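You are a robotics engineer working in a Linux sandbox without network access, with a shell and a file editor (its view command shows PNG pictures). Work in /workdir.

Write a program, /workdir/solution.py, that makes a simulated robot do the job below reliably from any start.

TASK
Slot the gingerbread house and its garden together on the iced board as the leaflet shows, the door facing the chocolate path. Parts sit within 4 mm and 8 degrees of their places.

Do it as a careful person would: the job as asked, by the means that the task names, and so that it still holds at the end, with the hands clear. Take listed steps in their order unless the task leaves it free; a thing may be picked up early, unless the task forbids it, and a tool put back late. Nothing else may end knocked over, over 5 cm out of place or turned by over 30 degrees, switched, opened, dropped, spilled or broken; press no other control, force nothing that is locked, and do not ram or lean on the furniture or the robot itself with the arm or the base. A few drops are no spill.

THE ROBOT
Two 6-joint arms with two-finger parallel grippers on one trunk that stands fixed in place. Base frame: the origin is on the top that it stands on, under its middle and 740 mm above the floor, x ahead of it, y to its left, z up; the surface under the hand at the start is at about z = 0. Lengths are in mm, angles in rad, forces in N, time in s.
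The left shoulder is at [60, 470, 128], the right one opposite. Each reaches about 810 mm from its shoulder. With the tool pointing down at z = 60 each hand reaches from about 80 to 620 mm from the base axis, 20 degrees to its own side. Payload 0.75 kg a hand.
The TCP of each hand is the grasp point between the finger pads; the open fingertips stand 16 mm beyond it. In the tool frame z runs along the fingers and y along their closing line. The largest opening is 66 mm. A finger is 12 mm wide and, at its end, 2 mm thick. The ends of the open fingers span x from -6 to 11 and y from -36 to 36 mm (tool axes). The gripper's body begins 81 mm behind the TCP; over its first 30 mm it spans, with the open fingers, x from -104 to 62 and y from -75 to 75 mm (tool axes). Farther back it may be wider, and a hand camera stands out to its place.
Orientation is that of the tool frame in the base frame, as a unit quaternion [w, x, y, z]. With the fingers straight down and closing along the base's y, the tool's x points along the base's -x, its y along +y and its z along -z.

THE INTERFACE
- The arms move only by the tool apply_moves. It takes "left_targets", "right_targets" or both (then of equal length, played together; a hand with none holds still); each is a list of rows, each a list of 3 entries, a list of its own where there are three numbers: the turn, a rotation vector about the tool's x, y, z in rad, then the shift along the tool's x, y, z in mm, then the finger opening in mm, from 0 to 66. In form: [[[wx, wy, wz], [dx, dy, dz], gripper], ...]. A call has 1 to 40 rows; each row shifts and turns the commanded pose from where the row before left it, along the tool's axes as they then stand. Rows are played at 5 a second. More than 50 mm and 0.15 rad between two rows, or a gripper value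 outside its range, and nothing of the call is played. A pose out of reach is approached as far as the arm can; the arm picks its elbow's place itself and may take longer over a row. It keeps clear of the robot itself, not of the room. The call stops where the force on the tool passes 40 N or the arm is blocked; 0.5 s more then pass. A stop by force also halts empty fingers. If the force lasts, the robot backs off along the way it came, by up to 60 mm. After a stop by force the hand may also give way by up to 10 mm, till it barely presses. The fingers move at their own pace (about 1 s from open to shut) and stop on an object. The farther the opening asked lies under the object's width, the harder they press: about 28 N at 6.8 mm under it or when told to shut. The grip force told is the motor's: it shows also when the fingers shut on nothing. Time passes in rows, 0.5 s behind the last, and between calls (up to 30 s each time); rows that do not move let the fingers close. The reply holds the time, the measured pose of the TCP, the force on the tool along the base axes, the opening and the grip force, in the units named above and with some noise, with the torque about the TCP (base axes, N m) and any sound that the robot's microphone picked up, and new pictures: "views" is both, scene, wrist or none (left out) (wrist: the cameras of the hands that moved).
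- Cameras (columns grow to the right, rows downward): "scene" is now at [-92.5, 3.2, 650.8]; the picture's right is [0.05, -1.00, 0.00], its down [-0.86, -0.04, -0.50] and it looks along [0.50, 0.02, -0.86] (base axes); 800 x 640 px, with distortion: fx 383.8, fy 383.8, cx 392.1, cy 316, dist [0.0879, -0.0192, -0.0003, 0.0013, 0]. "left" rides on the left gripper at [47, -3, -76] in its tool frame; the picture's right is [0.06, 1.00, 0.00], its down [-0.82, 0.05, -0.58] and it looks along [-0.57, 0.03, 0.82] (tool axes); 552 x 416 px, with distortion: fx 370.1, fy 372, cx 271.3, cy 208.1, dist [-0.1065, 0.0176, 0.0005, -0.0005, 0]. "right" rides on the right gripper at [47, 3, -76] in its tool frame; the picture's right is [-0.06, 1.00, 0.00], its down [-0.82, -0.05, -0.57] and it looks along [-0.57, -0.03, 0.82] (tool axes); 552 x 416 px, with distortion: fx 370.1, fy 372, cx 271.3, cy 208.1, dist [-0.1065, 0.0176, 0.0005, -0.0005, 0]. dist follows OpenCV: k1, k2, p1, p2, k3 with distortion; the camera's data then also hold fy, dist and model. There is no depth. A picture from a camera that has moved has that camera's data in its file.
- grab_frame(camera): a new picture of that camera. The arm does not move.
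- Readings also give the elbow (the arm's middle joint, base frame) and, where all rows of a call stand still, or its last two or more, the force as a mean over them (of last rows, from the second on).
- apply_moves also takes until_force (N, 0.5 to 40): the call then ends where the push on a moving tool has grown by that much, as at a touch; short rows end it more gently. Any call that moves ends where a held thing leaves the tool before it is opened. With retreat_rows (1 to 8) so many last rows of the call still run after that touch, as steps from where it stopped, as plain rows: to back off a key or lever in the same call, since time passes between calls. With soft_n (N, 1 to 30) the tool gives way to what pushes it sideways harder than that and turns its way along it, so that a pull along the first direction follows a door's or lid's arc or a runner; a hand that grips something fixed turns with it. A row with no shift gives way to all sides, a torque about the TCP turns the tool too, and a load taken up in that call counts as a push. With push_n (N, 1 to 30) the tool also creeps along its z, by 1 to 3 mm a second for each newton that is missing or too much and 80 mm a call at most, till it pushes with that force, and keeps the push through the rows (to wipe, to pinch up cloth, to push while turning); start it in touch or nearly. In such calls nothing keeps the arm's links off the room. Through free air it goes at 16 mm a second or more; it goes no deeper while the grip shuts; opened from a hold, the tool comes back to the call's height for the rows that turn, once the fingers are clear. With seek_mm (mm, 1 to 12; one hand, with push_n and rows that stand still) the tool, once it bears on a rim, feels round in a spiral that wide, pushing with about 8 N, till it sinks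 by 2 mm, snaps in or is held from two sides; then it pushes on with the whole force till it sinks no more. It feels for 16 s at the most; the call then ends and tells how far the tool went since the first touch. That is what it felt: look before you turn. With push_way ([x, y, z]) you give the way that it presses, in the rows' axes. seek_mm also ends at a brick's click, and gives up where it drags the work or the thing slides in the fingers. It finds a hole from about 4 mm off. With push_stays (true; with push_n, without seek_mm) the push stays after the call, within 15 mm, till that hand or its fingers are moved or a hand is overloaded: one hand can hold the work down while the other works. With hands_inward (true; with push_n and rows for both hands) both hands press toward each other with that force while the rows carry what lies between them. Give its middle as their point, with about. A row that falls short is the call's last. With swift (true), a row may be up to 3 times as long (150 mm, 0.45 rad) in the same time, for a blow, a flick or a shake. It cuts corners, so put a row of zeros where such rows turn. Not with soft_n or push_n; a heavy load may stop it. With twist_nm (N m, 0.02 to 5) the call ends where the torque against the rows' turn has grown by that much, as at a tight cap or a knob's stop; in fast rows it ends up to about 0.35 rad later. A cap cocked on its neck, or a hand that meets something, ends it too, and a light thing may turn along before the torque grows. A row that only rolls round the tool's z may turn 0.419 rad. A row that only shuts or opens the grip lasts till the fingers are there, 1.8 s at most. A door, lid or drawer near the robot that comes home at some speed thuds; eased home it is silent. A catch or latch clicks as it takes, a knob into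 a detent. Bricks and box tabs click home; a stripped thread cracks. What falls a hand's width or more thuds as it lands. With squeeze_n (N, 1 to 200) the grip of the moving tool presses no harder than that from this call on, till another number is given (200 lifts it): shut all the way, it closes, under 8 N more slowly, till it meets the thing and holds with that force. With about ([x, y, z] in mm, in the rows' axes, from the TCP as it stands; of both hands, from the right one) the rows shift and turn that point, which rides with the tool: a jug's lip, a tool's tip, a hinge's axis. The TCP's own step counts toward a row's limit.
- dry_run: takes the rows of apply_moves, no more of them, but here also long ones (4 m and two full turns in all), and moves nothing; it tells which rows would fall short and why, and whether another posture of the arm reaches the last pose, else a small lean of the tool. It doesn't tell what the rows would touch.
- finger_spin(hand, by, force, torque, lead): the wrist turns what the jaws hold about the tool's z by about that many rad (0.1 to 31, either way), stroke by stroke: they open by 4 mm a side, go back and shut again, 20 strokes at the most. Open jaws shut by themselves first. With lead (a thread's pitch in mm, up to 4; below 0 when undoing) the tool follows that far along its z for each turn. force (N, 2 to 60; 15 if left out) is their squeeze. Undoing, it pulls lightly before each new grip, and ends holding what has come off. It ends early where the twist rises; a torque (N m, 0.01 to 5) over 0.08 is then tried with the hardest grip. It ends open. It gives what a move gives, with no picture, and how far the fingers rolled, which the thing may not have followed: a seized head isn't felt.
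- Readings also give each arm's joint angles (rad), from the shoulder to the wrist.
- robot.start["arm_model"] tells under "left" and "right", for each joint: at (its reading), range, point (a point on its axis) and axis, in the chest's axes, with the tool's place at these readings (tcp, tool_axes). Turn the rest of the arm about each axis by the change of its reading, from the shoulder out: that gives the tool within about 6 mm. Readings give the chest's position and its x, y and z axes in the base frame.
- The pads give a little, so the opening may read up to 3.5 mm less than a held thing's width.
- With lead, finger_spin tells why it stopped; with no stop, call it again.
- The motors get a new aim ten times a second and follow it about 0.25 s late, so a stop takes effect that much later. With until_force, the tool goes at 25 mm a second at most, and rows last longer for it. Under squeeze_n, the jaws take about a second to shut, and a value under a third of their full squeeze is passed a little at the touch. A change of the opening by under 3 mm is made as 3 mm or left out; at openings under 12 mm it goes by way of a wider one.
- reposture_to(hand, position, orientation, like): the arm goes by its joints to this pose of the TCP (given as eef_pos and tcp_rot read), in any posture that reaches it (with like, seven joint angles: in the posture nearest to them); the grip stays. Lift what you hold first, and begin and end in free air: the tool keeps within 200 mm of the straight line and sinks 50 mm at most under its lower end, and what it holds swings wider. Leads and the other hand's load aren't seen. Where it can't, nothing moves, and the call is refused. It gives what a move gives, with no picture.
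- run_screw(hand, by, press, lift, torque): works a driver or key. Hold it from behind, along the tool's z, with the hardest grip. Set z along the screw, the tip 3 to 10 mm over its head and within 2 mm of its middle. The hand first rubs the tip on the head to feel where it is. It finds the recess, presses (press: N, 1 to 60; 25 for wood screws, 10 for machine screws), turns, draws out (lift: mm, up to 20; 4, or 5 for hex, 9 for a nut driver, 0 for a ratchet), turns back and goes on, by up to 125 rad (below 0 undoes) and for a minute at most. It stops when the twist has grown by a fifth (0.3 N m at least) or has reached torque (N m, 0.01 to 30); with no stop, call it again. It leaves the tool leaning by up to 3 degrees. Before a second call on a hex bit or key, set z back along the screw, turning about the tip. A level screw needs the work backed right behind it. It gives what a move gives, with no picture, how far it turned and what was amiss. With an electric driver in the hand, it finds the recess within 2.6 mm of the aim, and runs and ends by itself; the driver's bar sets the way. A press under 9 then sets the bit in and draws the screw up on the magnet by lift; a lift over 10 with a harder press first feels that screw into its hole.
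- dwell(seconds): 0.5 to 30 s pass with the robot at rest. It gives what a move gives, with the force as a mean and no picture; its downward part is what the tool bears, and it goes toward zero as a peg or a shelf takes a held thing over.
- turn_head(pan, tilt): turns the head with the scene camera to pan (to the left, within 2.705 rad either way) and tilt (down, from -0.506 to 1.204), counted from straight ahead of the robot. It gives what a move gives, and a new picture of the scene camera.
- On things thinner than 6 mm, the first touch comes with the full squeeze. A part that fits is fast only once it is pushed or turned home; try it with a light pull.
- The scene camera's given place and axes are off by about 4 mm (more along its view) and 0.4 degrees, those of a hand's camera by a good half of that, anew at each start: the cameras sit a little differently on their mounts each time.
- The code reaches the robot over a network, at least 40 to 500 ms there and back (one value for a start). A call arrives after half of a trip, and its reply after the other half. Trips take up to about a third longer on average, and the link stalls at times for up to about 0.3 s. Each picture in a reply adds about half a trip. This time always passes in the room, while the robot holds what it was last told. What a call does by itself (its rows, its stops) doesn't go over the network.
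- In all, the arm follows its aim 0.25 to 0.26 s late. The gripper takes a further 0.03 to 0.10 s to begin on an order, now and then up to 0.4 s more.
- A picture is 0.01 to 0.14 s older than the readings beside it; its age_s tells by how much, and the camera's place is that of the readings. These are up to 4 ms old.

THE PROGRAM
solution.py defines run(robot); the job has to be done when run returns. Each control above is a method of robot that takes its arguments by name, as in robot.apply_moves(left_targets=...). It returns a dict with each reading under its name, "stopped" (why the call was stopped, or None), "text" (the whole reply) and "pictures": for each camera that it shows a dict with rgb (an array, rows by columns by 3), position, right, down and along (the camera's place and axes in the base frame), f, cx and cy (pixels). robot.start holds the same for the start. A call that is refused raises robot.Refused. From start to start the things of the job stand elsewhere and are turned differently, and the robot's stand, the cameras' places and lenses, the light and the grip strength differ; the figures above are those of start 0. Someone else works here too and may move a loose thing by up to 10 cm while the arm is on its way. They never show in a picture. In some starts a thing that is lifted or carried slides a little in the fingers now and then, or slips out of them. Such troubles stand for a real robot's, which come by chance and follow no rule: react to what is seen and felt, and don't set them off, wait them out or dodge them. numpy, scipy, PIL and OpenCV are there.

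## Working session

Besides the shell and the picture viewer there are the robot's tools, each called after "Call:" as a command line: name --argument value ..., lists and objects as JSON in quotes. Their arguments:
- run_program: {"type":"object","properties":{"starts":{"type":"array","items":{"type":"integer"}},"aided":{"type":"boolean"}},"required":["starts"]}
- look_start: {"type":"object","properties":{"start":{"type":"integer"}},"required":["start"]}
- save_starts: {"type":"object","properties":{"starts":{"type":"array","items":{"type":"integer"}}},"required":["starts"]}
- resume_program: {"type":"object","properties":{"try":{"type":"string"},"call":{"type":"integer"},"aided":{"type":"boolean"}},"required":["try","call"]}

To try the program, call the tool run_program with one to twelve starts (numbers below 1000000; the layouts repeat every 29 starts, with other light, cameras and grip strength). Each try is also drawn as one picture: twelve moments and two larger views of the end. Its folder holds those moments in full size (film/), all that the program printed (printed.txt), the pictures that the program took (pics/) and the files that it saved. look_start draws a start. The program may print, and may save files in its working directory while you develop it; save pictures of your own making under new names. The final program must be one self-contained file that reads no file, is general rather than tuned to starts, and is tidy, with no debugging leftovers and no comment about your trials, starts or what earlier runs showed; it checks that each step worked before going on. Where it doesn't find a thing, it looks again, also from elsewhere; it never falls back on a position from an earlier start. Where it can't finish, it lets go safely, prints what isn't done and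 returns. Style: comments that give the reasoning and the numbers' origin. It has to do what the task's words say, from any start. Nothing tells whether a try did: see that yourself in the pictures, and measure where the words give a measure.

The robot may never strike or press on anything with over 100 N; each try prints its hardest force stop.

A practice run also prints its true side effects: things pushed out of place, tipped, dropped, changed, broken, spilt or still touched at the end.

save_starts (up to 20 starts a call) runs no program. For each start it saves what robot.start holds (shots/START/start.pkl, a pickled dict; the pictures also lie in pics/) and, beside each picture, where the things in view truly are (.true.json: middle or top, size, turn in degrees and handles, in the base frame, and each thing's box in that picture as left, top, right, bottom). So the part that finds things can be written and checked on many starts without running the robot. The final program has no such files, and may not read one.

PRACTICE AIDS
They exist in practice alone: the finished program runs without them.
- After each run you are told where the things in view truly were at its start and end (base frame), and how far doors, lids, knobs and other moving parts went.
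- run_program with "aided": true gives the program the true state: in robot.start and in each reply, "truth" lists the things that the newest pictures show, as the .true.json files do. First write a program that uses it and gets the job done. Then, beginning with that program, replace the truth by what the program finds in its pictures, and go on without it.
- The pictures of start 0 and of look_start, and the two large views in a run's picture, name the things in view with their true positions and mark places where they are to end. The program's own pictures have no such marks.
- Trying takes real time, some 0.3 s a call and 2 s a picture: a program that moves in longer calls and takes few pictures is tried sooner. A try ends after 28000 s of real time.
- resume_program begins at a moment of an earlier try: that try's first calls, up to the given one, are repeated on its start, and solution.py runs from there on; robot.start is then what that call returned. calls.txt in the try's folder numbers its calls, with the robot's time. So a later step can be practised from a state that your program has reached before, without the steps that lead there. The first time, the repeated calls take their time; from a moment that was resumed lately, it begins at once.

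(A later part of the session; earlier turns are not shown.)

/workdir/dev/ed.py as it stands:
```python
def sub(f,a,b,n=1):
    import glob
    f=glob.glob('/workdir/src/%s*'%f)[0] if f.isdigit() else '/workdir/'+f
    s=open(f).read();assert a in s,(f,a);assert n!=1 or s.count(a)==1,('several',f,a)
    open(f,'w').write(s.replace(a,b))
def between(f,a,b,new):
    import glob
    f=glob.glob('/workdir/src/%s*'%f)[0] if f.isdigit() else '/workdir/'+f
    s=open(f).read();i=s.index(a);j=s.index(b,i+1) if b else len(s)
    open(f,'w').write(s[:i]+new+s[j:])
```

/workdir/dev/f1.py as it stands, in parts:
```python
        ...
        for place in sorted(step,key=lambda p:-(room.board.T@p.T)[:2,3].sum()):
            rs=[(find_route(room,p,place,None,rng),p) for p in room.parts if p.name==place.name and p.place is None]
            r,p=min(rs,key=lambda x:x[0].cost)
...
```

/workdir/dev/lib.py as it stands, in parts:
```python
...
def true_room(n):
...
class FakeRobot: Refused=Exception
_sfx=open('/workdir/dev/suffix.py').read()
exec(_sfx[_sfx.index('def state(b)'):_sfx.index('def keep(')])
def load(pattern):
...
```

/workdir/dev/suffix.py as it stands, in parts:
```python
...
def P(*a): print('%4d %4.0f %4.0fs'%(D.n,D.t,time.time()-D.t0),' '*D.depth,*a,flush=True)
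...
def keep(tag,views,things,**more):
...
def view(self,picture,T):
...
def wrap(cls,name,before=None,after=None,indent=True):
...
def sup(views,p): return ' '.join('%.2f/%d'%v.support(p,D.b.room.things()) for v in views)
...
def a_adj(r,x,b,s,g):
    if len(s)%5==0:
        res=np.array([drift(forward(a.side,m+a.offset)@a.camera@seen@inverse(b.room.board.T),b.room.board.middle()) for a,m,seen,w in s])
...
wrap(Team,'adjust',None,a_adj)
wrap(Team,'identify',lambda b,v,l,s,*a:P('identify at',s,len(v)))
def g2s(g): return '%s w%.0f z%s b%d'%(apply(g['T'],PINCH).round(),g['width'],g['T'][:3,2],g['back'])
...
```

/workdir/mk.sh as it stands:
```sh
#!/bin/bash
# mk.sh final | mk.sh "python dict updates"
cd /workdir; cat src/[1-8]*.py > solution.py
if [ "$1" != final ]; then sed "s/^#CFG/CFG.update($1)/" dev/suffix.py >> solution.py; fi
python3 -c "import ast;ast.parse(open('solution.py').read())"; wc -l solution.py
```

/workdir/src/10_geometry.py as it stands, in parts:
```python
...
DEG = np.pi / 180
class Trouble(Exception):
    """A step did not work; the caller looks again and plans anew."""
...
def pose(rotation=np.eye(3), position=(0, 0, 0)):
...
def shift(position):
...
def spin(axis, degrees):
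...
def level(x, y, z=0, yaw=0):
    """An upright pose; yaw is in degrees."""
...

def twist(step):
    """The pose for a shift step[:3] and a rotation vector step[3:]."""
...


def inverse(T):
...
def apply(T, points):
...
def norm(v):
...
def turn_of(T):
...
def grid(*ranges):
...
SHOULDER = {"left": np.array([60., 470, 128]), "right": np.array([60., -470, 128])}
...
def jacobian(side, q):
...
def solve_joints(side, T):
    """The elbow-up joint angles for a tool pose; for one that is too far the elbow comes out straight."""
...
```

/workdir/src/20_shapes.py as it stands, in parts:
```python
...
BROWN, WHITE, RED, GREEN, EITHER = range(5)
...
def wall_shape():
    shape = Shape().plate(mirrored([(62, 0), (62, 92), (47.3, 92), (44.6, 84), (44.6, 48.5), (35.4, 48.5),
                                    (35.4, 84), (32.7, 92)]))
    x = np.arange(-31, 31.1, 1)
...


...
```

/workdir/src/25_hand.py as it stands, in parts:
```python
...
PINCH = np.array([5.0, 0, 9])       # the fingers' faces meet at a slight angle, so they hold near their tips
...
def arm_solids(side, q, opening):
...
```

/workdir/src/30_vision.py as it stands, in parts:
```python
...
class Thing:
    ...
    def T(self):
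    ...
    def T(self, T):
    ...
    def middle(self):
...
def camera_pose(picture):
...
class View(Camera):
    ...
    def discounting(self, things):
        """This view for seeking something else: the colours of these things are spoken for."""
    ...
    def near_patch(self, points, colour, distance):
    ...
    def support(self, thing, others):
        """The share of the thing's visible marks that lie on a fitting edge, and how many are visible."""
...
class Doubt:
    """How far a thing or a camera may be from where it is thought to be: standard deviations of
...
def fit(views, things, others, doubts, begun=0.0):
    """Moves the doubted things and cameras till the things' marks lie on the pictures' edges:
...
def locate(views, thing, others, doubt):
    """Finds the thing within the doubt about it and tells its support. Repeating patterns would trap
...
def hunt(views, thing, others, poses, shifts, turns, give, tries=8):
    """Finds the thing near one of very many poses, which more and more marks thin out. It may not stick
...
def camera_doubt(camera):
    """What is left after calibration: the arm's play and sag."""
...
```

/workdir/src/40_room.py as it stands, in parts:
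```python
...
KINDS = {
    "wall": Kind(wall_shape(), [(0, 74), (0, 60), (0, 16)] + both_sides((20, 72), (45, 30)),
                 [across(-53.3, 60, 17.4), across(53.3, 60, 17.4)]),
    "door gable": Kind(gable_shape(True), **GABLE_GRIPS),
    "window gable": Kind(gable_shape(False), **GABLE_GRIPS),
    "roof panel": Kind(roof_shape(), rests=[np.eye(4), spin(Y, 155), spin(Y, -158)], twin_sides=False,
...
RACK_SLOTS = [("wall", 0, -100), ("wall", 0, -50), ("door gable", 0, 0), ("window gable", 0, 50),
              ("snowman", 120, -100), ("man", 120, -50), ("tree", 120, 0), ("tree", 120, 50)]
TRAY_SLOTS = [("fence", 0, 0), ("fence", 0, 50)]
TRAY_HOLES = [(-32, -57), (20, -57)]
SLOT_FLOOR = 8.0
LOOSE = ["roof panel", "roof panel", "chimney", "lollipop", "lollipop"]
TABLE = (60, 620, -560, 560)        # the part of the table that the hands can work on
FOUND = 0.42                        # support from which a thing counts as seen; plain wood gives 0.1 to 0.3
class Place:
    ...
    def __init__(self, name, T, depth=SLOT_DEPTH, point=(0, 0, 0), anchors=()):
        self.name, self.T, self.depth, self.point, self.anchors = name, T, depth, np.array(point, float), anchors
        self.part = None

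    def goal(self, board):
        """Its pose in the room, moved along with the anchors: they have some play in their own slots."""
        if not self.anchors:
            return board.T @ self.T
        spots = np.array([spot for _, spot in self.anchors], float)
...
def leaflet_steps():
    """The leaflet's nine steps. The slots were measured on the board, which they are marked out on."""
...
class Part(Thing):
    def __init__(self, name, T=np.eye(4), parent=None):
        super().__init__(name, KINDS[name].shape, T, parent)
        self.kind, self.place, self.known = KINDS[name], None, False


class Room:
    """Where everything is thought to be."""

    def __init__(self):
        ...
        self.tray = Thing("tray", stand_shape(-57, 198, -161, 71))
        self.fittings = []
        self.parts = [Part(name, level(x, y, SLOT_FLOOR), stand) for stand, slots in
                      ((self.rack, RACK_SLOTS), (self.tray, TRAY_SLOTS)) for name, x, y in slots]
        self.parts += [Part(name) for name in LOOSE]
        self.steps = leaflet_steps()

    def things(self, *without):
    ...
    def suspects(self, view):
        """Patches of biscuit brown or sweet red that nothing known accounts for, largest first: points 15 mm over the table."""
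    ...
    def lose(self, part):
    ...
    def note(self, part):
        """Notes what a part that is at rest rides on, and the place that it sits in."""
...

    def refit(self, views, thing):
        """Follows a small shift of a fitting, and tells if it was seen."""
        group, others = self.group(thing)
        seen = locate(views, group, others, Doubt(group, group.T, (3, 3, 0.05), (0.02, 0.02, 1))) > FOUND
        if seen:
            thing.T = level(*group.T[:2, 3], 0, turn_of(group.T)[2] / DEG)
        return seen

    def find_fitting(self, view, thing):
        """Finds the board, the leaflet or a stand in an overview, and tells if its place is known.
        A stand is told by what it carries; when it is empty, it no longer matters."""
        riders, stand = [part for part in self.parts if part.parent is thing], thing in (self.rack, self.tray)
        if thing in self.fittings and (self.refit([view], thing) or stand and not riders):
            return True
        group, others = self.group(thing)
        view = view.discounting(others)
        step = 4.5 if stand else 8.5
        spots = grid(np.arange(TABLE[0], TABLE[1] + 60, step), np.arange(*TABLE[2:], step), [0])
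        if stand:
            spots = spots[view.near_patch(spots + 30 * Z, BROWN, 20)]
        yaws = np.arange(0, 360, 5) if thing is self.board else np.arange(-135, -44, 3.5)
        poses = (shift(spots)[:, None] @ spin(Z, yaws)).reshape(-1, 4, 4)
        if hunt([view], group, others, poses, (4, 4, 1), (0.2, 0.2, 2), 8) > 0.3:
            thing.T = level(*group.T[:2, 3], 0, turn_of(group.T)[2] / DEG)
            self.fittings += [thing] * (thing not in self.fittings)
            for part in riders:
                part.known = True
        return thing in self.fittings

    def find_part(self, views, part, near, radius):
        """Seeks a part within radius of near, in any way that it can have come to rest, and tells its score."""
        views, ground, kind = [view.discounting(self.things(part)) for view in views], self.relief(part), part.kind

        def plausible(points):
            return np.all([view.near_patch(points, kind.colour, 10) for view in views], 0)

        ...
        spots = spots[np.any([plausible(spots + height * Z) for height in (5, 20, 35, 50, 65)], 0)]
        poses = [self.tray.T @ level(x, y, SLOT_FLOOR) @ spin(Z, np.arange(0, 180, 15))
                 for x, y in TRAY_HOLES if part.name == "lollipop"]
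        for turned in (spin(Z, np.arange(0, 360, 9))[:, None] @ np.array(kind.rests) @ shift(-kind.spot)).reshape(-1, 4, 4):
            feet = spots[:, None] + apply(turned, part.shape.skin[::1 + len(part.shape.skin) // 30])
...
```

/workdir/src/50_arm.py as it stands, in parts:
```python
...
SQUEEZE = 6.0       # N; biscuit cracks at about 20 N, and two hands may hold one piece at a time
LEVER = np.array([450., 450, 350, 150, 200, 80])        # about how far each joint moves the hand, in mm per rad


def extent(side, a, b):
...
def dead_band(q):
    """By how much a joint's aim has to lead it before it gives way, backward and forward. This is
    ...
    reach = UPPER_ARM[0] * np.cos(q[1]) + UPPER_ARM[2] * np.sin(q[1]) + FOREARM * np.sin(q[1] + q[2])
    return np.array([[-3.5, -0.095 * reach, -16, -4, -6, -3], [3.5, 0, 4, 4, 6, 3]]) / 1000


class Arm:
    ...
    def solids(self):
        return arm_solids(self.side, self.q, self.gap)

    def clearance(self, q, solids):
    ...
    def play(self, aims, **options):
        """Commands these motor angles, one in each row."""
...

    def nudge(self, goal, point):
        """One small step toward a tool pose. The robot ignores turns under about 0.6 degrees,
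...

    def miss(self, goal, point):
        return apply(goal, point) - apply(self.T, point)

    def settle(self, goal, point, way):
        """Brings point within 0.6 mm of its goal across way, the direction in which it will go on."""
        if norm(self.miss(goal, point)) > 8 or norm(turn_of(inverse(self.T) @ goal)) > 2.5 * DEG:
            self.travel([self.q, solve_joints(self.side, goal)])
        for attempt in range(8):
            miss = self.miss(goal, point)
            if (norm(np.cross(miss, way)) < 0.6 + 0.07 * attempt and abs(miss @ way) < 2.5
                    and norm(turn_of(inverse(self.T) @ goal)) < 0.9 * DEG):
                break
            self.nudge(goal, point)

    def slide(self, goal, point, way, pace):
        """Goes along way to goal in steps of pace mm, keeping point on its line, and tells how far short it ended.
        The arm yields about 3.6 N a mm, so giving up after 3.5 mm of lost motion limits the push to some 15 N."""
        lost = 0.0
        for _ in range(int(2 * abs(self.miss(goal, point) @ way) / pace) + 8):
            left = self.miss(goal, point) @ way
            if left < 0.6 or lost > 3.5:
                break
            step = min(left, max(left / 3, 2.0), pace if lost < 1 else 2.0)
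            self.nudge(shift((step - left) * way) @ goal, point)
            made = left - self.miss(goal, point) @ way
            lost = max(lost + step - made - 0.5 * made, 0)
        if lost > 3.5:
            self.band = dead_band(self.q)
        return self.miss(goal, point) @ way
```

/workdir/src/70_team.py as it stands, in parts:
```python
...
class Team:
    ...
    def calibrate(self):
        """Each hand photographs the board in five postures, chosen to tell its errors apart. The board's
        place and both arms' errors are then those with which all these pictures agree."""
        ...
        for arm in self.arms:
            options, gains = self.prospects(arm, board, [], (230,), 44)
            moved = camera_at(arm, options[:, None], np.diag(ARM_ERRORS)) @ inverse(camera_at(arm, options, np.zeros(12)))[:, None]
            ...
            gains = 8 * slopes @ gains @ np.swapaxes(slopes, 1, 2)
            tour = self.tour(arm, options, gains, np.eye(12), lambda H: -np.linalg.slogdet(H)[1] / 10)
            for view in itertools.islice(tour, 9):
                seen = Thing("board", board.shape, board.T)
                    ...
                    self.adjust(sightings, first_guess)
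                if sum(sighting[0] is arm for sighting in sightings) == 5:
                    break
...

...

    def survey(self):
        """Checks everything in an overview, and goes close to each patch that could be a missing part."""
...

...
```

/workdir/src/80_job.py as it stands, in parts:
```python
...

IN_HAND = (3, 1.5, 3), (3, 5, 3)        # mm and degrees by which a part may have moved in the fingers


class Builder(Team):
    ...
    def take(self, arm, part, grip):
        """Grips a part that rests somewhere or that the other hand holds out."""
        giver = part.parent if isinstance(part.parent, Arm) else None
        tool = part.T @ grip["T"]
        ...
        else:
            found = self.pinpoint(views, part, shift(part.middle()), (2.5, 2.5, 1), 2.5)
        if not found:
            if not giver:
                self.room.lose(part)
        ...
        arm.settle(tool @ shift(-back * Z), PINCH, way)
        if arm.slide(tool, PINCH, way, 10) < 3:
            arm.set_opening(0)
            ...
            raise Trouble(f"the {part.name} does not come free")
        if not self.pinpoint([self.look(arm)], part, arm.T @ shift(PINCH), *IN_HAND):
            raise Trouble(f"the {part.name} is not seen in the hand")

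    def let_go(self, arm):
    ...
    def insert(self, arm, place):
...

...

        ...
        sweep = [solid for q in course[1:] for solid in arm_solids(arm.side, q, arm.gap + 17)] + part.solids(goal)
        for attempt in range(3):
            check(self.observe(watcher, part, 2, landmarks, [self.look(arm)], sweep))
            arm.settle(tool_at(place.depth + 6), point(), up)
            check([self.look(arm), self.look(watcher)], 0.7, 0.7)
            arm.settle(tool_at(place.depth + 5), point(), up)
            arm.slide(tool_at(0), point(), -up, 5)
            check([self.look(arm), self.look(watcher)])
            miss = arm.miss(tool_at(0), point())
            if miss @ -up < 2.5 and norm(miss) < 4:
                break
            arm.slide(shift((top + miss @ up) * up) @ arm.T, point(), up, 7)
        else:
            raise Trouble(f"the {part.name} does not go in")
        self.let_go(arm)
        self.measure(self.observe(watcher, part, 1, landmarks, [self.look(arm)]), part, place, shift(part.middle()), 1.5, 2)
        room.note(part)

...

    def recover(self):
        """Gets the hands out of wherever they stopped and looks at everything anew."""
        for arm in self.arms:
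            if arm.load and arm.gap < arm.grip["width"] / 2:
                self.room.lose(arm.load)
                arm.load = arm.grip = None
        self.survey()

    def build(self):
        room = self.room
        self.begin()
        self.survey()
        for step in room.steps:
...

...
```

```bash
cd /workdir && cat > tmp/e.py <<'EOF'
from ed import *
sub('20',"[(62, 0), (62, 92), (47.3, 92), (44.6, 84), (44.6, 48.5), (35.4, 48.5),\n                                    (35.4, 84), (32.7, 92)]","[(62, 0), (62, 92), (47.3, 92), (45.2, 84), (45.2, 48.5), (35.2, 48.5),\n                                    (35.2, 84), (32.7, 92)]")
sub('50',"return np.array([[-3.5, -0.095 * reach, -16, -4, -6, -3], [3.5, 0, 4, 4, 6, 3]]) / 1000","return np.array([[-3.2, -0.095 * reach, -12.5, -3, -4, -3], [3.2, -3, 0.5, 3, 4.3, 2.5]]) / 1000")
sub('50',"LEVER = np.array([450., 450, 350, 150, 200, 80])        # about how far each joint moves the hand, in mm per rad\n",
"LEVER = np.array([450., 450, 350, 150, 200, 80])        # about how far each joint moves the hand, in mm per rad\nBAND_SPREAD = np.array([6, 14, 10, 6, 8, 6]) / 1000     # how much the dead band varies with posture and load\n")
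between('50',"    def nudge(self, goal, point):",None,'''    def miss(self, goal, point):
        return apply(goal, point) - apply(self.T, point)

    def askew(self, goal):
        return norm(turn_of(inverse(self.T) @ goal)) / DEG

    def nudge(self, goal, point, way, play):
        """One small step toward a tool pose. The robot ignores turns under about 0.6 degrees, so while the
        tool is within play degrees, the three big joints alone keep point (tool axes) on its line along way."""
        step = solve_joints(self.side, goal) - self.q
        J = jacobian(self.side, self.q)
        J[:3] += np.cross(J[3:].T, self.T[:3, :3] @ point).T
        if self.askew(goal) < play:
            miss = self.miss(goal, point)
            onward = (miss @ way) * way
            step = np.linalg.solve(J, np.r_[onward, 0, 0, 0])
            step[:3] += np.linalg.solve(J[:3, :3], miss - onward)
        step /= max(np.abs(step).max() / 0.07, norm(J[:3] @ step) / 15, 1)
        moving, side = np.abs(step) * (norm(J[:3].T) + 60) > 0.3, ((step > 0).astype(int), np.arange(6))
        self.play([self.motors + step * moving + np.where(moving, self.band[side], self.band.mean(0))])
        # The lead that is left over hints at the right one for the next step that way.
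        self.band[side] += 0.4 * moving * (self.aim - self.motors - self.band[side])
        self.band = np.clip(self.band, dead_band(self.q) - BAND_SPREAD, dead_band(self.q) + BAND_SPREAD)

    def settle(self, goal, point, way):
        """Brings point near to its goal, above all across way, the direction in which it will go on."""
        if norm(self.miss(goal, point)) > 10 or self.askew(goal) > 3:
            self.travel([self.q, solve_joints(self.side, goal)])
        for _ in range(6):
            miss = self.miss(goal, point)
            if norm(np.cross(miss, way)) < 1.5 and abs(miss @ way) < 3 and self.askew(goal) < 1.2:
                break
            self.nudge(goal, point, way, 0.7)

    def slide(self, goal, point, way, pace, entry=np.inf):
        """Goes along way to goal in steps of pace mm, keeping point on its line, and tells how far short it ended.
        Something has to find its way in entry mm before the goal, so it waits there till it is lined up.
        The arm yields about 3.6 N a mm; giving up after three steps in vain limits the push to some 15 N."""
        stalls = waits = 0
        for _ in range(int(2 * abs(self.miss(goal, point) @ way) / pace) + 20):
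            miss = self.miss(goal, point)
            left = miss @ way
            if left < 0.6 or stalls == 3:
                break
            step = min(left, max(left / 3, 2.0), 2.0 if stalls else pace)
            if left > entry and left - step < entry + 2.5:
                lined_up = norm(np.cross(miss, way)) < 0.6 + 0.08 * waits and self.askew(goal) < 1 + 0.1 * waits
                step = min(left, 4.5) if lined_up and left < entry + 4.5 else left - entry - 2.5
                waits += 1
            self.nudge(shift((step - left) * way) @ goal, point, way, 0.7 if left > entry else 1.5)
            made = left - self.miss(goal, point) @ way
            stalls = (stalls + 1) * (made < 0.3 * step and left < entry + 1.5)
        if stalls:
            self.band = dead_band(self.q)
        return self.miss(goal, point) @ way


''')
sub('70',"[], (230,), 44)","[], (200, 330), 28)")
sub('70',"-np.linalg.slogdet(H)[1] / 10","-np.linalg.slogdet(H)[1] / 3")
sub('70',"in five postures","in six postures")
sub('70',"for sighting in sightings) == 5:","for sighting in sightings) == 6:")
sub('70',"itertools.islice(tour, 9)","itertools.islice(tour, 11)")
sub('dev/suffix.py',"if len(s)%5==0:","if len(s)%6==0:")
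sub('dev/f1.py',"find_route(room,p,place,None,rng)","find_route(room,p,place,None)")
EOF
./py tmp/e.py; ./pl '020*' | head -70 | cut -c1-200; ls runs/020_start21/dbg | grep pkl | head -60 | tr '\n' ' '; ls runs/020_start21/pics | grep scene | head
```

```text
   2    2    3s  fitting leaflet True [ 525.7 -224. ] -91.7 0.65/426
   3    8    4s  travel left 2 [300.1 391.7 289.1] err [-0.1 -1.7  0.9] 6s
   4   10    5s  travel right 2 [ 299.3 -390.6  289.3] err [0.7 0.6 0.7] 2s
   5   12    9s  fitting board True [312.   49.8] -89.2 0.95/369
   5   12    9s  fitting leaflet True [ 528.5 -223.2] -92.0 0.70/639
   5   12   11s  fitting rack True [368.  410.4] -83.6 0.61/1176
   5   12   12s  fitting tray True [ 363.8 -190.6] -89.6 0.55/505
   6   21   14s  travel left 2 [345.   87.9 144.6] err [-1.1  1.1  2.1] 9s
   8   31   18s  travel left 3 [330.7  46.4 154.1] err [-0.5  1.   0.7] 9s
  10   34   20s  travel left 2 [326.7  67.9 152.3] err [ 0.7 -0.3  1.7] 3s
  12   44   24s  travel left 2 [290.3  69.1 154.6] err [ 0.4 -0.9 -1.5] 9s
  14   48   26s  travel left 2 [324.6 100.5 145.5] err [ 0.6 -1.9  1.3] 3s
  15   49   28s  calib (array([ -6.7,   6.6,  -2.1,  19.1, -21.3, -55.1]), array([-0.9,  1.7,  3. ,  1.1,  2.4,  1.4])) (array([ 0.,  0., -0., -0., -0.,  0.]), array([0., 0., 0., 0., 0., 0.])) res [0.
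  16   54   29s  travel left 2 [300.  391.4 292.6] err [ 0.  -1.4 -2.6] 5s
  17   58   31s  travel right 2 [330.9  -4.2 146.3] err [-0.3 -0.3  0.6] 4s
  20   72   36s  travel right 3 [274.8  15.8 145.2] err [1.  0.3 1.7] 12s
  22   76   38s  travel right 2 [333.3  25.9 151.8] err [ 0.2 -0.1  2. ] 3s
  24   86   42s  travel right 2 [295.5  24.2 150. ] err [0.1 1.5 3. ] 9s
  26   90   45s  travel right 2 [349.3   4.  145.5] err [-0.4  1.1  1.4] 3s
  27   91   46s  calib (array([-18.2,   8.8,  -6.2,  19.5, -21.3, -62.3]), array([-0.8,  1.3,  3.2,  0.8,  1. ,  0.4])) (array([ 11.2,  11.7, -10.3, -54.4,  31.1,   1.3]), array([ 2.9,  0.8,  1. , -1.
  28   96   48s  travel right 2 [ 299.6 -391.9  289.5] err [0.4 1.9 0.5] 6s
  30   99   50s  fitting board True [313.4  39.5] -89.6 0.96/369
  30   99   50s  fitting leaflet True [ 530.2 -234.7] -92.4 0.55/639
  30   99   50s  fitting rack True [372.2 399.3] -84.1 0.62/1172
  30   99   50s  fitting tray True [ 364.4 -187. ] -90.2 0.50/505
  31  104   52s  travel right 2 [ 269.9 -286.9  128.5] err [-0.1  0.3 -0.6] 6s
  33  114   55s  travel right 2 [ 280.2 -370.6  127.6] err [-0.6  0.9  0.4] 8s
  34  115   56s  identify at [ 261.2 -329.7   15. ] 2
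  34  115   58s   find roof panel 0.74 [ 262.1 -328.2   31.6] est-true [-2.9 -3.2 -0.4] tilt 0/0 yaw -0/0 2s
  34  115   59s   find chimney 0.29 [ 292.7 -341.7   41.2] est-true [  47.7 -146.7    0.2] tilt 175/0 yaw -91/-90 2s
  34  115   62s   find lollipop 0.27 [ 267.8 -348.4   32.4] est-true [ -42.2 -126.4  -12.6] tilt 71/0 yaw -25/-90 2s
  35  124   64s  travel right 2 [ 360.8 -361.5  129.6] err [-1.1  1.2 -1.6] 9s
  37  131   66s  travel right 2 [ 368.  -277.4  128.6] err [-0.5  0.4 -0.6] 6s
  38  132   67s  identify at [ 377.2 -319.9   15. ] 2
  38  132   70s   find roof panel 0.79 [ 382.  -328.9   30.8] est-true [-3.  -3.9 -1.2] tilt 0/0 yaw -0/0 2s
  38  132   71s   find chimney 0.24 [ 360.4 -342.2   30.9] est-true [ 115.4 -147.2  -10.1] tilt 84/0 yaw 89/-90 2s
  38  132   73s   find lollipop 0.31 [ 388.2 -347.    27.8] est-true [  78.2 -125.   -17.2] tilt 69/0 yaw -136/-90 2s
  39  140   75s  travel right 2 [ 319.5 -212.3  124.9] err [-0.1 -0.1  3. ] 9s
  41  147   78s  travel right 2 [ 346.2 -292.2  127.3] err [-0.   0.4  0.7] 6s
  42  148   79s  identify at [ 345.7 -247.7   15. ] 2
  42  148   80s   find chimney 0.14 [ 299.2 -216.5   38.2] est-true [ 54.2 -21.5  -2.8] tilt 89/0 yaw 167/-90 1s
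  42  148   81s   find lollipop 0.46 [ 308.  -211.4   48.6] est-true [-2.  10.6  3.6] tilt 39/0 yaw 84/-90 1s
  43  154   82s  travel right 2 [ 330.3 -229.4  129.8] err [-1.2  0.5 -1.9] 5s
  45  160   85s  travel right 2 [ 336.9 -145.8  128.6] err [ 0.   0.1 -0.6] 6s
  46  161   85s  identify at [ 346.6 -188.6   15. ] 2
  46  161   87s   find chimney 0.15 [ 298.8 -210.8   36.1] est-true [ 53.8 -15.8  -4.9] tilt 79/0 yaw 151/-90 1s
  46  161   89s   find lollipop 0.60 [ 308.1 -238.8   48.2] est-true [ -1.9 -16.8   3.2] tilt 39/0 yaw -91/-90 2s
  47  167   90s  travel right 2 [ 209.5 -147.3  128.1] err [ 0.1  0.9 -0.1] 6s
  49  174   92s  travel right 2 [ 236.2 -227.2  127. ] err [0.  1.5 1. ] 6s
  50  175   93s  identify at [ 235.8 -181.7   15. ] 2
  50  175   95s   find chimney 0.65 [ 242.8 -197.4   41.6] est-true [-2.2 -2.4  0.6] tilt 1/0 yaw -90/-90 1s
  50  175   95s   find lollipop 0.00 [ 0.   0.  36.5] est-true [-310.   169.    -8.5] tilt 0/0 yaw 0/-90 0s
  51  183   97s  travel right 2 [289.  -27.7 127.1] err [1.3 0.2 0.9] 8s
  53  192   99s  travel right 2 [ 388.  -134.6  139.6] err [-1.   1.1  0.1] 8s
  54  192  100s  identify at [316.6 -62.8  15. ] 2
  54  192  101s   find lollipop 0.25 [ 304.6 -155.1   46.7] est-true [-5.4 13.9  1.7] tilt 14/0 yaw -80/-90 0s
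  55  197  102s  travel right 2 [ 296.  -147.3  128.3] err [-0.   1.4 -0.3] 4s
  57  200  104s  travel right 2 [ 313.8 -142.7  128.3] err [ 0.   0.9 -0.4] 2s
  58  200  104s  identify at [ 295.5 -101.9   15. ] 2
  58  200  106s   find lollipop 0.33 [ 287.4 -150.9   30.1] est-true [-22.6  18.1 -14.9] tilt 89/0 yaw -93/-90 1s
  59  205  107s  travel right 2 [ 444.7 -260.8  127.8] err [-0.6  2.   0.2] 4s
  61  213  109s  travel right 2 [ 416.6 -175.5  128.3] err [-0.4 -0.4 -0.4] 8s
  62  214  110s  identify at [ 425.8 -218.9   15. ] 2
  62  214  111s   find lollipop 0.00 [ 287.4 -150.9   30.1] est-true [-22.6  18.1 -14.9] tilt 89/0 yaw -93/-90 0s
  63  217  112s  travel right 2 [287.7 -98.3 128.9] err [-0.1  0.3 -0.9] 3s
  65  223  114s  travel right 2 [ 296.9 -174.5  128.3] err [-0.5  0.8 -0.3] 5s
  66  224  115s  identify at [ 313.8 -133.3   15. ] 2
  66  224  117s   find lollipop 0.44 [ 309.  -158.6   48.4] est-true [-1.  10.4  3.4] tilt 37/0 yaw 91/-90 1s
  67  228  118s  travel right 2 [ 358.7 -265.4  127.2] err [1.5 0.7 0.7] 4s
  69  235  120s  travel right 2 [ 351.4 -188.8  128.5] err [-0.1 -0.2 -0.5] 6s
0034_001_find_roof_panel.pkl 0038_002_find_roof_panel.pkl 0042_003_find_lollipop.pkl 0046_004_find_lollipop.pkl 0050_005_find_chimney.pkl 0066_006_find_lollipop.pkl 0074_007_find_lollipop.pkl 0078_008_find_lollipop.pkl 0081_009_pin_wall.pkl 0102_010_pin_wall.pkl 0108_011_pin_wall.pkl 0118_012_pin_wall.pkl 0124_013_pin_wall.pkl 0134_014_pin_wall.pkl 0141_015_pin_wall.pkl 0151_016_pin_wall.pkl 0163_017_pin_wall.pkl 0167_018_pin_wall.pkl 0176_019_pin_wall.pkl 0190_020_find_lollipop.pkl 0196_021_pin_wall.pkl 0199_022_pin_wall.pkl 0206_023_pin_wall.pkl 0219_024_pin_wall.pkl 0221_025_pin_wall.pkl 0240_026_pin_wall.pkl 0247_027_pin_wall.pkl 0251_028_pin_wall.pkl 0263_029_pin_wall.pkl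 0271_030_pin_wall.pkl 0282_031_pin_wall.pkl 0293_032_pin_wall.pkl 000_scene.json
000_scene.png
006_scene.json
006_scene.png
040_scene.json
040_scene.png
041_scene.json
041_scene.png
218_scene.json
218_scene.png
```

```bash
cd /workdir && cat > dev/s1.py <<'EOF'
from lib import *
# fittings in the start pictures, errors relative to the board's error
for n in map(int,sys.argv[1:]):
    r=FakeRobot();r.start=pickle.load(open(f'shots/{n}/start.pkl','rb'));b=Builder(r);tr=true_room(n%29) if n<29 else None
    if tr is None: continue
    p=r.start['pictures']['scene'];v=b.view(p,camera_pose(p));out=[];t=time.time()
    for k in ('leaflet','board','rack','tray'):
        th=getattr(b.room,k);ok=b.room.find_fitting(v,th);e=inverse(getattr(tr,k).T)@th.T
        out.append('%s %d %5.1f %5.1f %5.1f'%(k,ok,*e[:2,3],turn_of(e)[2]/DEG))
    print(n,' | '.join(out[1:]),'%.0fs'%(time.time()-t),flush=True)
EOF
(./py dev/s1.py $(seq 0 14) > tmp/a.txt & ./py dev/s1.py $(seq 15 28) > tmp/b.txt; wait); cat tmp/a.txt tmp/b.txt
```

```text
0 board 1  -5.7   2.2  -0.2 | rack 1  -5.7   5.2  -0.3 | tray 1  -3.9   3.8   0.0 8s
1 board 1   1.2  -1.6  -0.3 | rack 1   0.2  -0.5  -0.1 | tray 1   2.3   1.7   0.1 8s
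2 board 1  -0.8   3.4  -0.3 | rack 1  -1.4   3.3   0.0 | tray 1   0.3   6.5   0.2 7s
3 board 1   2.5  -4.3   0.4 | rack 1  -1.7   2.1   0.7 | tray 1  -0.2  10.0   0.5 8s
4 board 1  -5.3   6.5  -0.4 | rack 1  -6.5   7.6  -0.6 | tray 1  -4.0   8.6  -0.4 7s
5 board 1  -1.4  -5.5  -0.6 | rack 1  -1.7  -4.0  -0.7 | tray 1  -0.4  -3.5   0.2 8s
6 board 1  -3.6   3.5   0.1 | rack 1  -6.0   2.0   0.1 | tray 1   0.9   6.8  -0.3 7s
7 board 1  -2.8  -0.3  -0.0 | rack 1   0.1  -1.1   0.2 | tray 1   1.4  -1.5  -0.1 8s
8 board 1   2.2   7.6  -0.4 | rack 1  -9.2   3.7   0.4 | tray 1  -6.8   5.4   0.1 8s
9 board 1  -2.8  -0.9   0.4 | rack 0 352.6 -419.1  83.0 | tray 1   0.5   2.4  -0.2 8s
10 board 1   2.2   2.4   0.5 | rack 1   1.0   0.9  -0.0 | tray 1   6.9   5.4   0.4 8s
11 board 1   0.1  -5.2  -0.8 | rack 1  -1.7  -2.1  -0.7 | tray 1   2.3  -4.4  -0.3 8s
12 board 1  -6.6   2.7   0.3 | rack 1  -6.6   4.4  -0.3 | tray 1 -20.9   3.1   0.8 9s
13 board 1  -0.8   8.2  -0.7 | rack 0 415.3 -354.8  91.0 | tray 1   1.4   9.6  -0.6 10s
14 board 1  -6.2   1.5  -0.6 | rack 1   1.1   7.7  -0.3 | tray 1   4.5   5.5   0.2 7s
15 board 1   2.6  -2.6  -0.4 | rack 1  -1.3   0.6  -0.4 | tray 1  -5.2  -3.1   1.2 8s
16 board 1  -0.6  -2.2  -0.2 | rack 1  -1.3   0.0   0.1 | tray 1  -0.0  -1.4   0.4 7s
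17 board 1  -0.3  -0.1   0.5 | rack 1   0.9  -1.1  -0.4 | tray 1  -0.7   1.6   1.5 7s
18 board 1  -0.1  -0.6  -0.0 | rack 1   3.0  -0.6   0.2 | tray 1  -1.6  -0.6   1.4 7s
19 board 1 -10.6  -6.9  -0.5 | rack 1  -7.0  12.7  -0.6 | tray 1  -5.0  12.5  -0.1 8s
20 board 1  -1.5  -0.6   0.0 | rack 1  -2.9   0.2   0.4 | tray 1  -0.2   2.0   0.2 8s
21 board 1  -6.2  -3.5  -0.0 | rack 1  -7.8  -2.9   0.4 | tray 1  -5.5  -1.3   0.2 8s
22 board 1   1.2   0.1   0.6 | rack 1   0.5  -0.2  -0.2 | tray 1   3.4   3.9   0.3 8s
23 board 1  -3.0  -1.2   0.0 | rack 0 443.5 -307.4  99.0 | tray 1  -1.0   1.7   0.2 8s
24 board 1   1.1  -5.2   0.0 | rack 1   2.6  -6.2   0.5 | tray 1   1.3  -3.7   0.4 8s
25 board 1   4.7  -2.6   0.1 | rack 1  -7.7   2.0   0.1 | tray 1  -3.3   5.0   0.1 8s
26 board 1   6.8  -5.3  -0.2 | rack 1   5.4  -3.1  -0.4 | tray 1   8.9  -4.5  -0.3 8s
27 board 1  -0.1   2.2   0.5 | rack 1  -1.2   0.2   0.3 | tray 1  -1.4   2.5   0.2 9s
28 board 1   3.1  -6.9  -0.4 | rack 1  -7.9  -2.8  -0.2 | tray 1  -5.9  -0.7   0.8 8s
```

View /workdir/runs/020_start21/dbg/0046_004_find_lollipop.jpg

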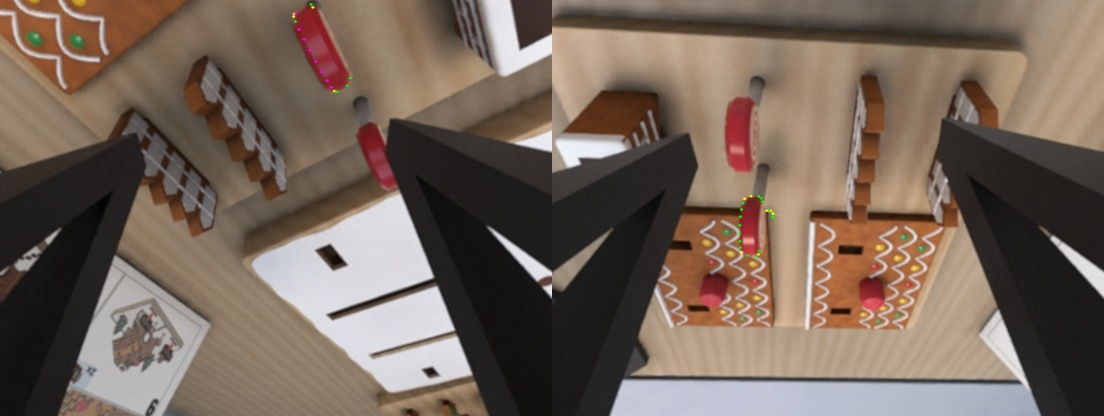

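```bash
cd /workdir && cat > tmp/e.py <<'EOF'
from ed import *
# ---------------- room
sub('40',"""        self.part = None

    def goal""","""        self.part = None

    def ready(self):
        return all(anchor.part for anchor, _ in self.anchors)

    def goal""")
sub('40',"""        self.fittings = []
        self.parts = [Part(name, level(x, y, SLOT_FLOOR), stand) for stand, slots in
                      ((self.rack, RACK_SLOTS), (self.tray, TRAY_SLOTS)) for name, x, y in slots]
        self.parts += [Part(name) for name in LOOSE]
        self.steps = leaflet_steps()
""","""        self.fittings, self.rough = [], set()       # those found so far, and those seen only from afar
        self.slots = [(name, level(x, y, SLOT_FLOOR), stand) for stand, slots in
                      ((self.rack, RACK_SLOTS), (self.tray, TRAY_SLOTS)) for name, x, y in slots]
        self.parts = [Part(*slot) for slot in self.slots] + [Part(name) for name in LOOSE]
        self.steps = leaflet_steps()
        self.slots += [(place.name, place.T, self.board) for place in itertools.chain(*self.steps)]
        self.slots += [("lollipop", level(x, y, SLOT_FLOOR, yaw), self.tray) for x, y in TRAY_HOLES for yaw in range(0, 180, 15)]
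""")
between('40',"    def refit(self, views, thing):","    def find_part(",'''    def refit(self, views, thing):
        """Follows a small shift of a fitting, and tells if it was seen."""
        group, others = self.group(thing)
        seen = locate(views, group, others, Doubt(group, group.T, (3, 3, 0.05), (0.02, 0.02, 1))) > FOUND
        if seen:
            thing.T = flattened(group.T)
        return seen

    def seek_fitting(self, views, thing, spots, yaws):
        """Seeks a fitting at all these spots and turns, and tells if it was seen."""
        group, others = self.group(thing)
        poses = (shift(spots)[:, None] @ spin(Z, yaws)).reshape(-1, 4, 4)
        seen = hunt([view.discounting(others) for view in views], group, others, poses, (4, 4, 1), (0.2, 0.2, 2), 8) > 0.3
        if seen:
            thing.T = flattened(group.T)
        return seen

    def find_fitting(self, view, thing):
        """Finds the board, the leaflet or a stand in an overview, and tells if its place is known.
        A stand is told by what it carries; when it is empty, it no longer matters."""
        riders, stand = [part for part in self.parts if part.parent is thing], thing in (self.rack, self.tray)
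        if thing in self.fittings and (self.refit([view], thing) or stand and not riders):
            return True
        step = 4.5 if stand else 8.5
        spots = grid(np.arange(TABLE[0], TABLE[1] + 60, step), np.arange(*TABLE[2:], step), [0])
        if stand:
            spots = spots[view.discounting(self.group(thing)[1]).near_patch(spots + 30 * Z, BROWN, 20)]
        if self.seek_fitting([view], thing, spots, np.arange(0, 360, 5) if thing is self.board else np.arange(-135, -44, 3.5)):
            self.fittings += [thing] * (thing not in self.fittings)
            self.rough.add(thing)
            for part in riders:
                part.known = True
        return thing in self.fittings

''')
sub('40',"""        poses = [self.tray.T @ level(x, y, SLOT_FLOOR) @ spin(Z, np.arange(0, 180, 15))
                 for x, y in TRAY_HOLES if part.name == "lollipop"]
""","""        poses = [np.array([part.T] + [stand.T @ T for name, T, stand in self.slots if name == part.name])]
""")
sub('10',"def twist(step):",'''def flattened(T):
    """The pose set level on the table."""
    return level(T[0, 3], T[1, 3], 0, np.arctan2(T[1, 0], T[0, 0]) / DEG)


def twist(step):''')
# ---------------- arm: fingers spread a little under load
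sub('50',"        return arm_solids(self.side, self.q, self.gap)\n","        return arm_solids(self.side, self.q, self.gap + 5 * bool(self.load))       # the fingers' roots spread under load\n")
# ---------------- team
between('70',"    def survey(self):",None,'''    def nearest_arm(self, point):
        """The arm to look at point with; the other one gets out of the picture."""
        arm = min(self.arms, key=lambda arm: norm(SHOULDER[arm.side] - point) + 400 * bool(arm.load))
        self.park(self.other(arm))
        return arm

    def misplaced(self, view):
        """The resting parts that this overview should show and does not."""
        things = self.room.things()
        sights = [(part, *view.support(part, things)) for part in self.room.parts if part.known and not part.holder()]
        return [part for part, support, count in sights if count > 20 and support < 0.2]

    def survey(self):
        """Checks everything in an overview, and goes close to each patch that could be a missing part."""
        room, self.unseen = self.room, []
        views = [self.find_fittings()]
        for part in self.misplaced(views[0]):
            room.lose(part)
        self.unseen, visited = slab(90), [np.zeros(3)]
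        if room.tray in room.rough:
            # From afar a fence fits about as well one picket (14.4 mm) to the side.
            tray = room.tray.T
            close = self.observe(self.nearest_arm(tray[:3, 3]), Part("fence", tray), 2, distances=(200, 260), lowest=28)
            spots = apply(tray, grid(np.arange(-20, 21, 2), np.arange(-8, 9, 2), [0]))
            if close and room.seek_fitting(close, room.tray, spots, turn_of(tray)[2] / DEG + np.arange(-3, 4)):
                room.rough.remove(room.tray)
        while not all(part.known for part in room.parts) and len(visited) < 12:
            spots = np.vstack([room.suspects(view) for view in views])
            spots = spots[norm(spots[:, None] - visited).min(1) > 25]
            if not len(spots):
                break
            visited.append(spots[0])
            views += self.identify(spots[0])
        self.unseen = []

    def identify(self, spot):
        """Finds out which of the missing parts lies near spot, and returns the pictures taken for it."""
        room, arm = self.room, self.nearest_arm(spot)

        def look_at(subject, count, views=()):
            views = self.observe(arm, subject, count, views=views, distances=(200, 240), lowest=28 if views else 44)
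            for view in views[-count:]:
                fit([view], room.things(), room.things(), [camera_doubt(view)])
            return views

        views = look_at(Part("chimney", shift(spot - 15 * Z)), 2)
        missing = {part.name: part for part in room.parts if not part.known}.values()
        if views:
            score, part = max(((room.find_part(views, part, spot, 50), part) for part in missing), key=lambda s: s[0])
            if 0.35 < score < 0.7:
                views = look_at(part, 1, views)
                score = room.find_part(views, part, apply(part.T, part.kind.spot), 25)
            if score > 0.5:
                room.note(part)
        return views


''')
sub('40',"""        self.kind, self.place, self.known = KINDS[name], None, False
""","""        self.kind, self.place, self.known = KINDS[name], None, False

    def holder(self):
        return self.parent if isinstance(self.parent, Arm) else None
""")
# ---------------- job
sub('80',"giver = part.parent if isinstance(part.parent, Arm) else None","giver = part.holder()")
sub('80',"""        else:
            found = self.pinpoint(views, part, shift(part.middle()), (2.5, 2.5, 1), 2.5)
""","""        else:
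            if part.parent in (self.room.rack, self.room.tray):
                self.room.refit(views, part.parent)
            found = self.pinpoint(views, part, shift(part.middle()), (2.5, 2.5, 1), 2.5)
""")
sub('80',"if arm.slide(tool, PINCH, way, 10) < 3:","if arm.slide(tool, PINCH, way, 10, grip[\"back\"] - 8) < 3:")
sub('80',"""        if not self.pinpoint([self.look(arm)], part, arm.T @ shift(PINCH), *IN_HAND):
            raise Trouble(f"the {part.name} is not seen in the hand")
""","""        self.pinpoint([self.look(arm)], part, arm.T @ shift(PINCH), 1, 2)
""")
between('80',"        for attempt in range(3):\n            check(","        self.let_go(arm)\n        self.measure(",'''        check(self.observe(watcher, part, 2, landmarks, [self.look(arm)], sweep))
        arm.settle(tool_at(top - 6), point(), up)
        for hop in HOPS:
            arm.slide(shift(goal[:3, :2] @ hop) @ tool_at(0), point(), -up, 5, place.depth)
            check([self.look(arm), self.look(watcher)], 1.5, 3)
            miss = arm.miss(tool_at(0), point())
            if miss @ -up < 2 and norm(miss) < 4:
                break
            if hop is HOPS[0] and miss @ -up < place.depth - 4:
                continue        # it has entered, and may only have slid in the fingers
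            arm.slide(shift((place.depth + 8 + miss @ up) * up) @ arm.T, point(), up, 7)
            check(self.observe(watcher, part, 1, landmarks, [self.look(arm), self.look(watcher)], sweep), 1.5, 3)
        else:
            raise Trouble(f"the {part.name} does not go in")
''')
sub('80',"IN_HAND = (3, 1.5, 3), (3, 5, 3)        # mm and degrees by which a part may have moved in the fingers\n",
"""IN_HAND = (3, 1.5, 3), (3, 5, 3)        # mm and degrees by which a part may have moved in the fingers
HOPS = [(0, 0), (0.0, 0), (0, 1.5), (0, -1.5), (1.5, 0), (-1.5, 0)]     # mm aside for each try at a slot
""")
between('80',"    def recover(self):","    def build(self):",'''    def recover(self):
        """Gets the hands out of wherever they stopped and looks at everything anew."""
        for arm in self.arms:
            if arm.load and arm.gap < arm.grip["width"] / 2:
                self.room.lose(arm.load)
                arm.load = None
            if arm.grip is not None and not arm.load:
                arm.set_opening(min(max(arm.opening, arm.grip["width"] + SPARE), 66))
                self.back_off(arm)
        self.survey()

''')
sub('dev/suffix.py',"wrap(Team,'identify',lambda b,v,l,s,*a:P('identify at',s,len(v)))","wrap(Team,'identify',lambda b,s:P('identify at',s))\nwrap(Room,'seek_fitting',None,lambda r,x,room,v,t,*a:len(v)>1 and (P('seek',t.name,r,t.T[:2,3],sup(v,room.group(t)[0])),keep('seek',v,[p for p in room.parts if p.parent is t])))")
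EOF
./py tmp/e.py; ./mk.sh "verbose=1,stop_after=7"
```

```text
2128 solution.py
```

```bash
cd /workdir && cat > tmp/e.py <<'EOF'
from ed import *
sub('50',"stalls = (stalls + 1) * (made < 0.3 * step and left < entry + 1.5)","stalls = (stalls + 1) * (made < 0.3 * step and (step >= 2 or left < entry))")
sub('80',"(0, 0), (0.0, 0), (0, 1.5)","(0, 0), (0, 0), (0, 1.5)")
sub('80',"for hop in HOPS:","for attempt, hop in enumerate(HOPS):")
sub('80',"if hop is HOPS[0] and","if attempt == 0 and")
EOF
./py tmp/e.py; ./mk.sh "verbose=1,stop_after=7"
```

```text
2128 solution.py
```

Call:
run_program --starts '[21]' --aided true

```text
start 21: the program ran to its end; ended at 540 s after 302 calls; force stops 0; side effects: gb gable door is still touched; picture: runs/022_start21/film.png
truly, at the start (base frame, mm): iced house board middle [314.0, 43.0, 13.0], turned -89.0 degrees; gingerbread side wall middle [320.0, 396.0, 54.0], turned -84.0 degrees; door gable middle [370.0, 402.0, 67.0], turned -84.0 degrees; gingerbread roof panel middle [265.0, -325.0, 32.0], turned 0.0 degrees; biscuit tree middle [433.0, 288.0, 56.0], turned -84.0 degrees; biscuit fence middle [415.0, -197.0, 33.0], turned -90.0 degrees; lollipop middle [310.0, -169.0, 45.0], turned -90.0 degrees; gingerbread side wall middle [270.0, 391.0, 54.0], turned -84.0 degrees; window gable middle [419.0, 408.0, 67.0], turned -84.0 degrees; gingerbread roof panel middle [385.0, -325.0, 32.0], turned 0.0 degrees; biscuit tree middle [383.0, 283.0, 56.0], turned -84.0 degrees; biscuit fence middle [365.0, -197.0, 33.0], turned -90.0 degrees; lollipop middle [310.0, -222.0, 45.0], turned -90.0 degrees; gingerbread chimney middle [245.0, -195.0, 41.0], turned -90.0 degrees; gingerbread man middle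 [333.0, 277.0, 54.0], turned -84.0 degrees; biscuit snowman middle [284.0, 272.0, 54.0], turned -84.0 degrees
truly, at the end (base frame, mm): iced house board middle [314.0, 43.0, 13.0], turned -89.0 degrees; gingerbread side wall middle [351.0, -2.0, 60.0], turned -179.0 degrees; door gable middle [310.0, 42.0, 85.0], turned 91.0 degrees; gingerbread roof panel middle [265.0, -325.0, 32.0], turned 0.0 degrees; biscuit tree middle [433.0, 288.0, 56.0], turned -84.0 degrees; biscuit fence middle [415.0, -197.0, 33.0], turned -90.0 degrees; lollipop middle [310.0, -169.0, 45.0], turned -90.0 degrees; gingerbread side wall middle [348.0, 88.0, 60.0], turned -179.0 degrees; window gable middle [390.0, 43.0, 85.0], turned -89.0 degrees; gingerbread roof panel middle [385.0, -325.0, 32.0], turned 0.0 degrees; biscuit tree middle [383.0, 283.0, 56.0], turned -84.0 degrees; biscuit fence middle [365.0, -197.0, 33.0], turned -90.0 degrees; lollipop middle [310.0, -222.0, 45.0], turned -90.0 degrees; gingerbread chimney middle [245.0, -195.0, 41.0], turned -90.0 degrees; gingerbread man middle [333.0, 277.0, 54.0], turned -84.0 degrees; biscuit snowman middle [284.0, 272.0, 54.0], turned -84.0 degrees
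```

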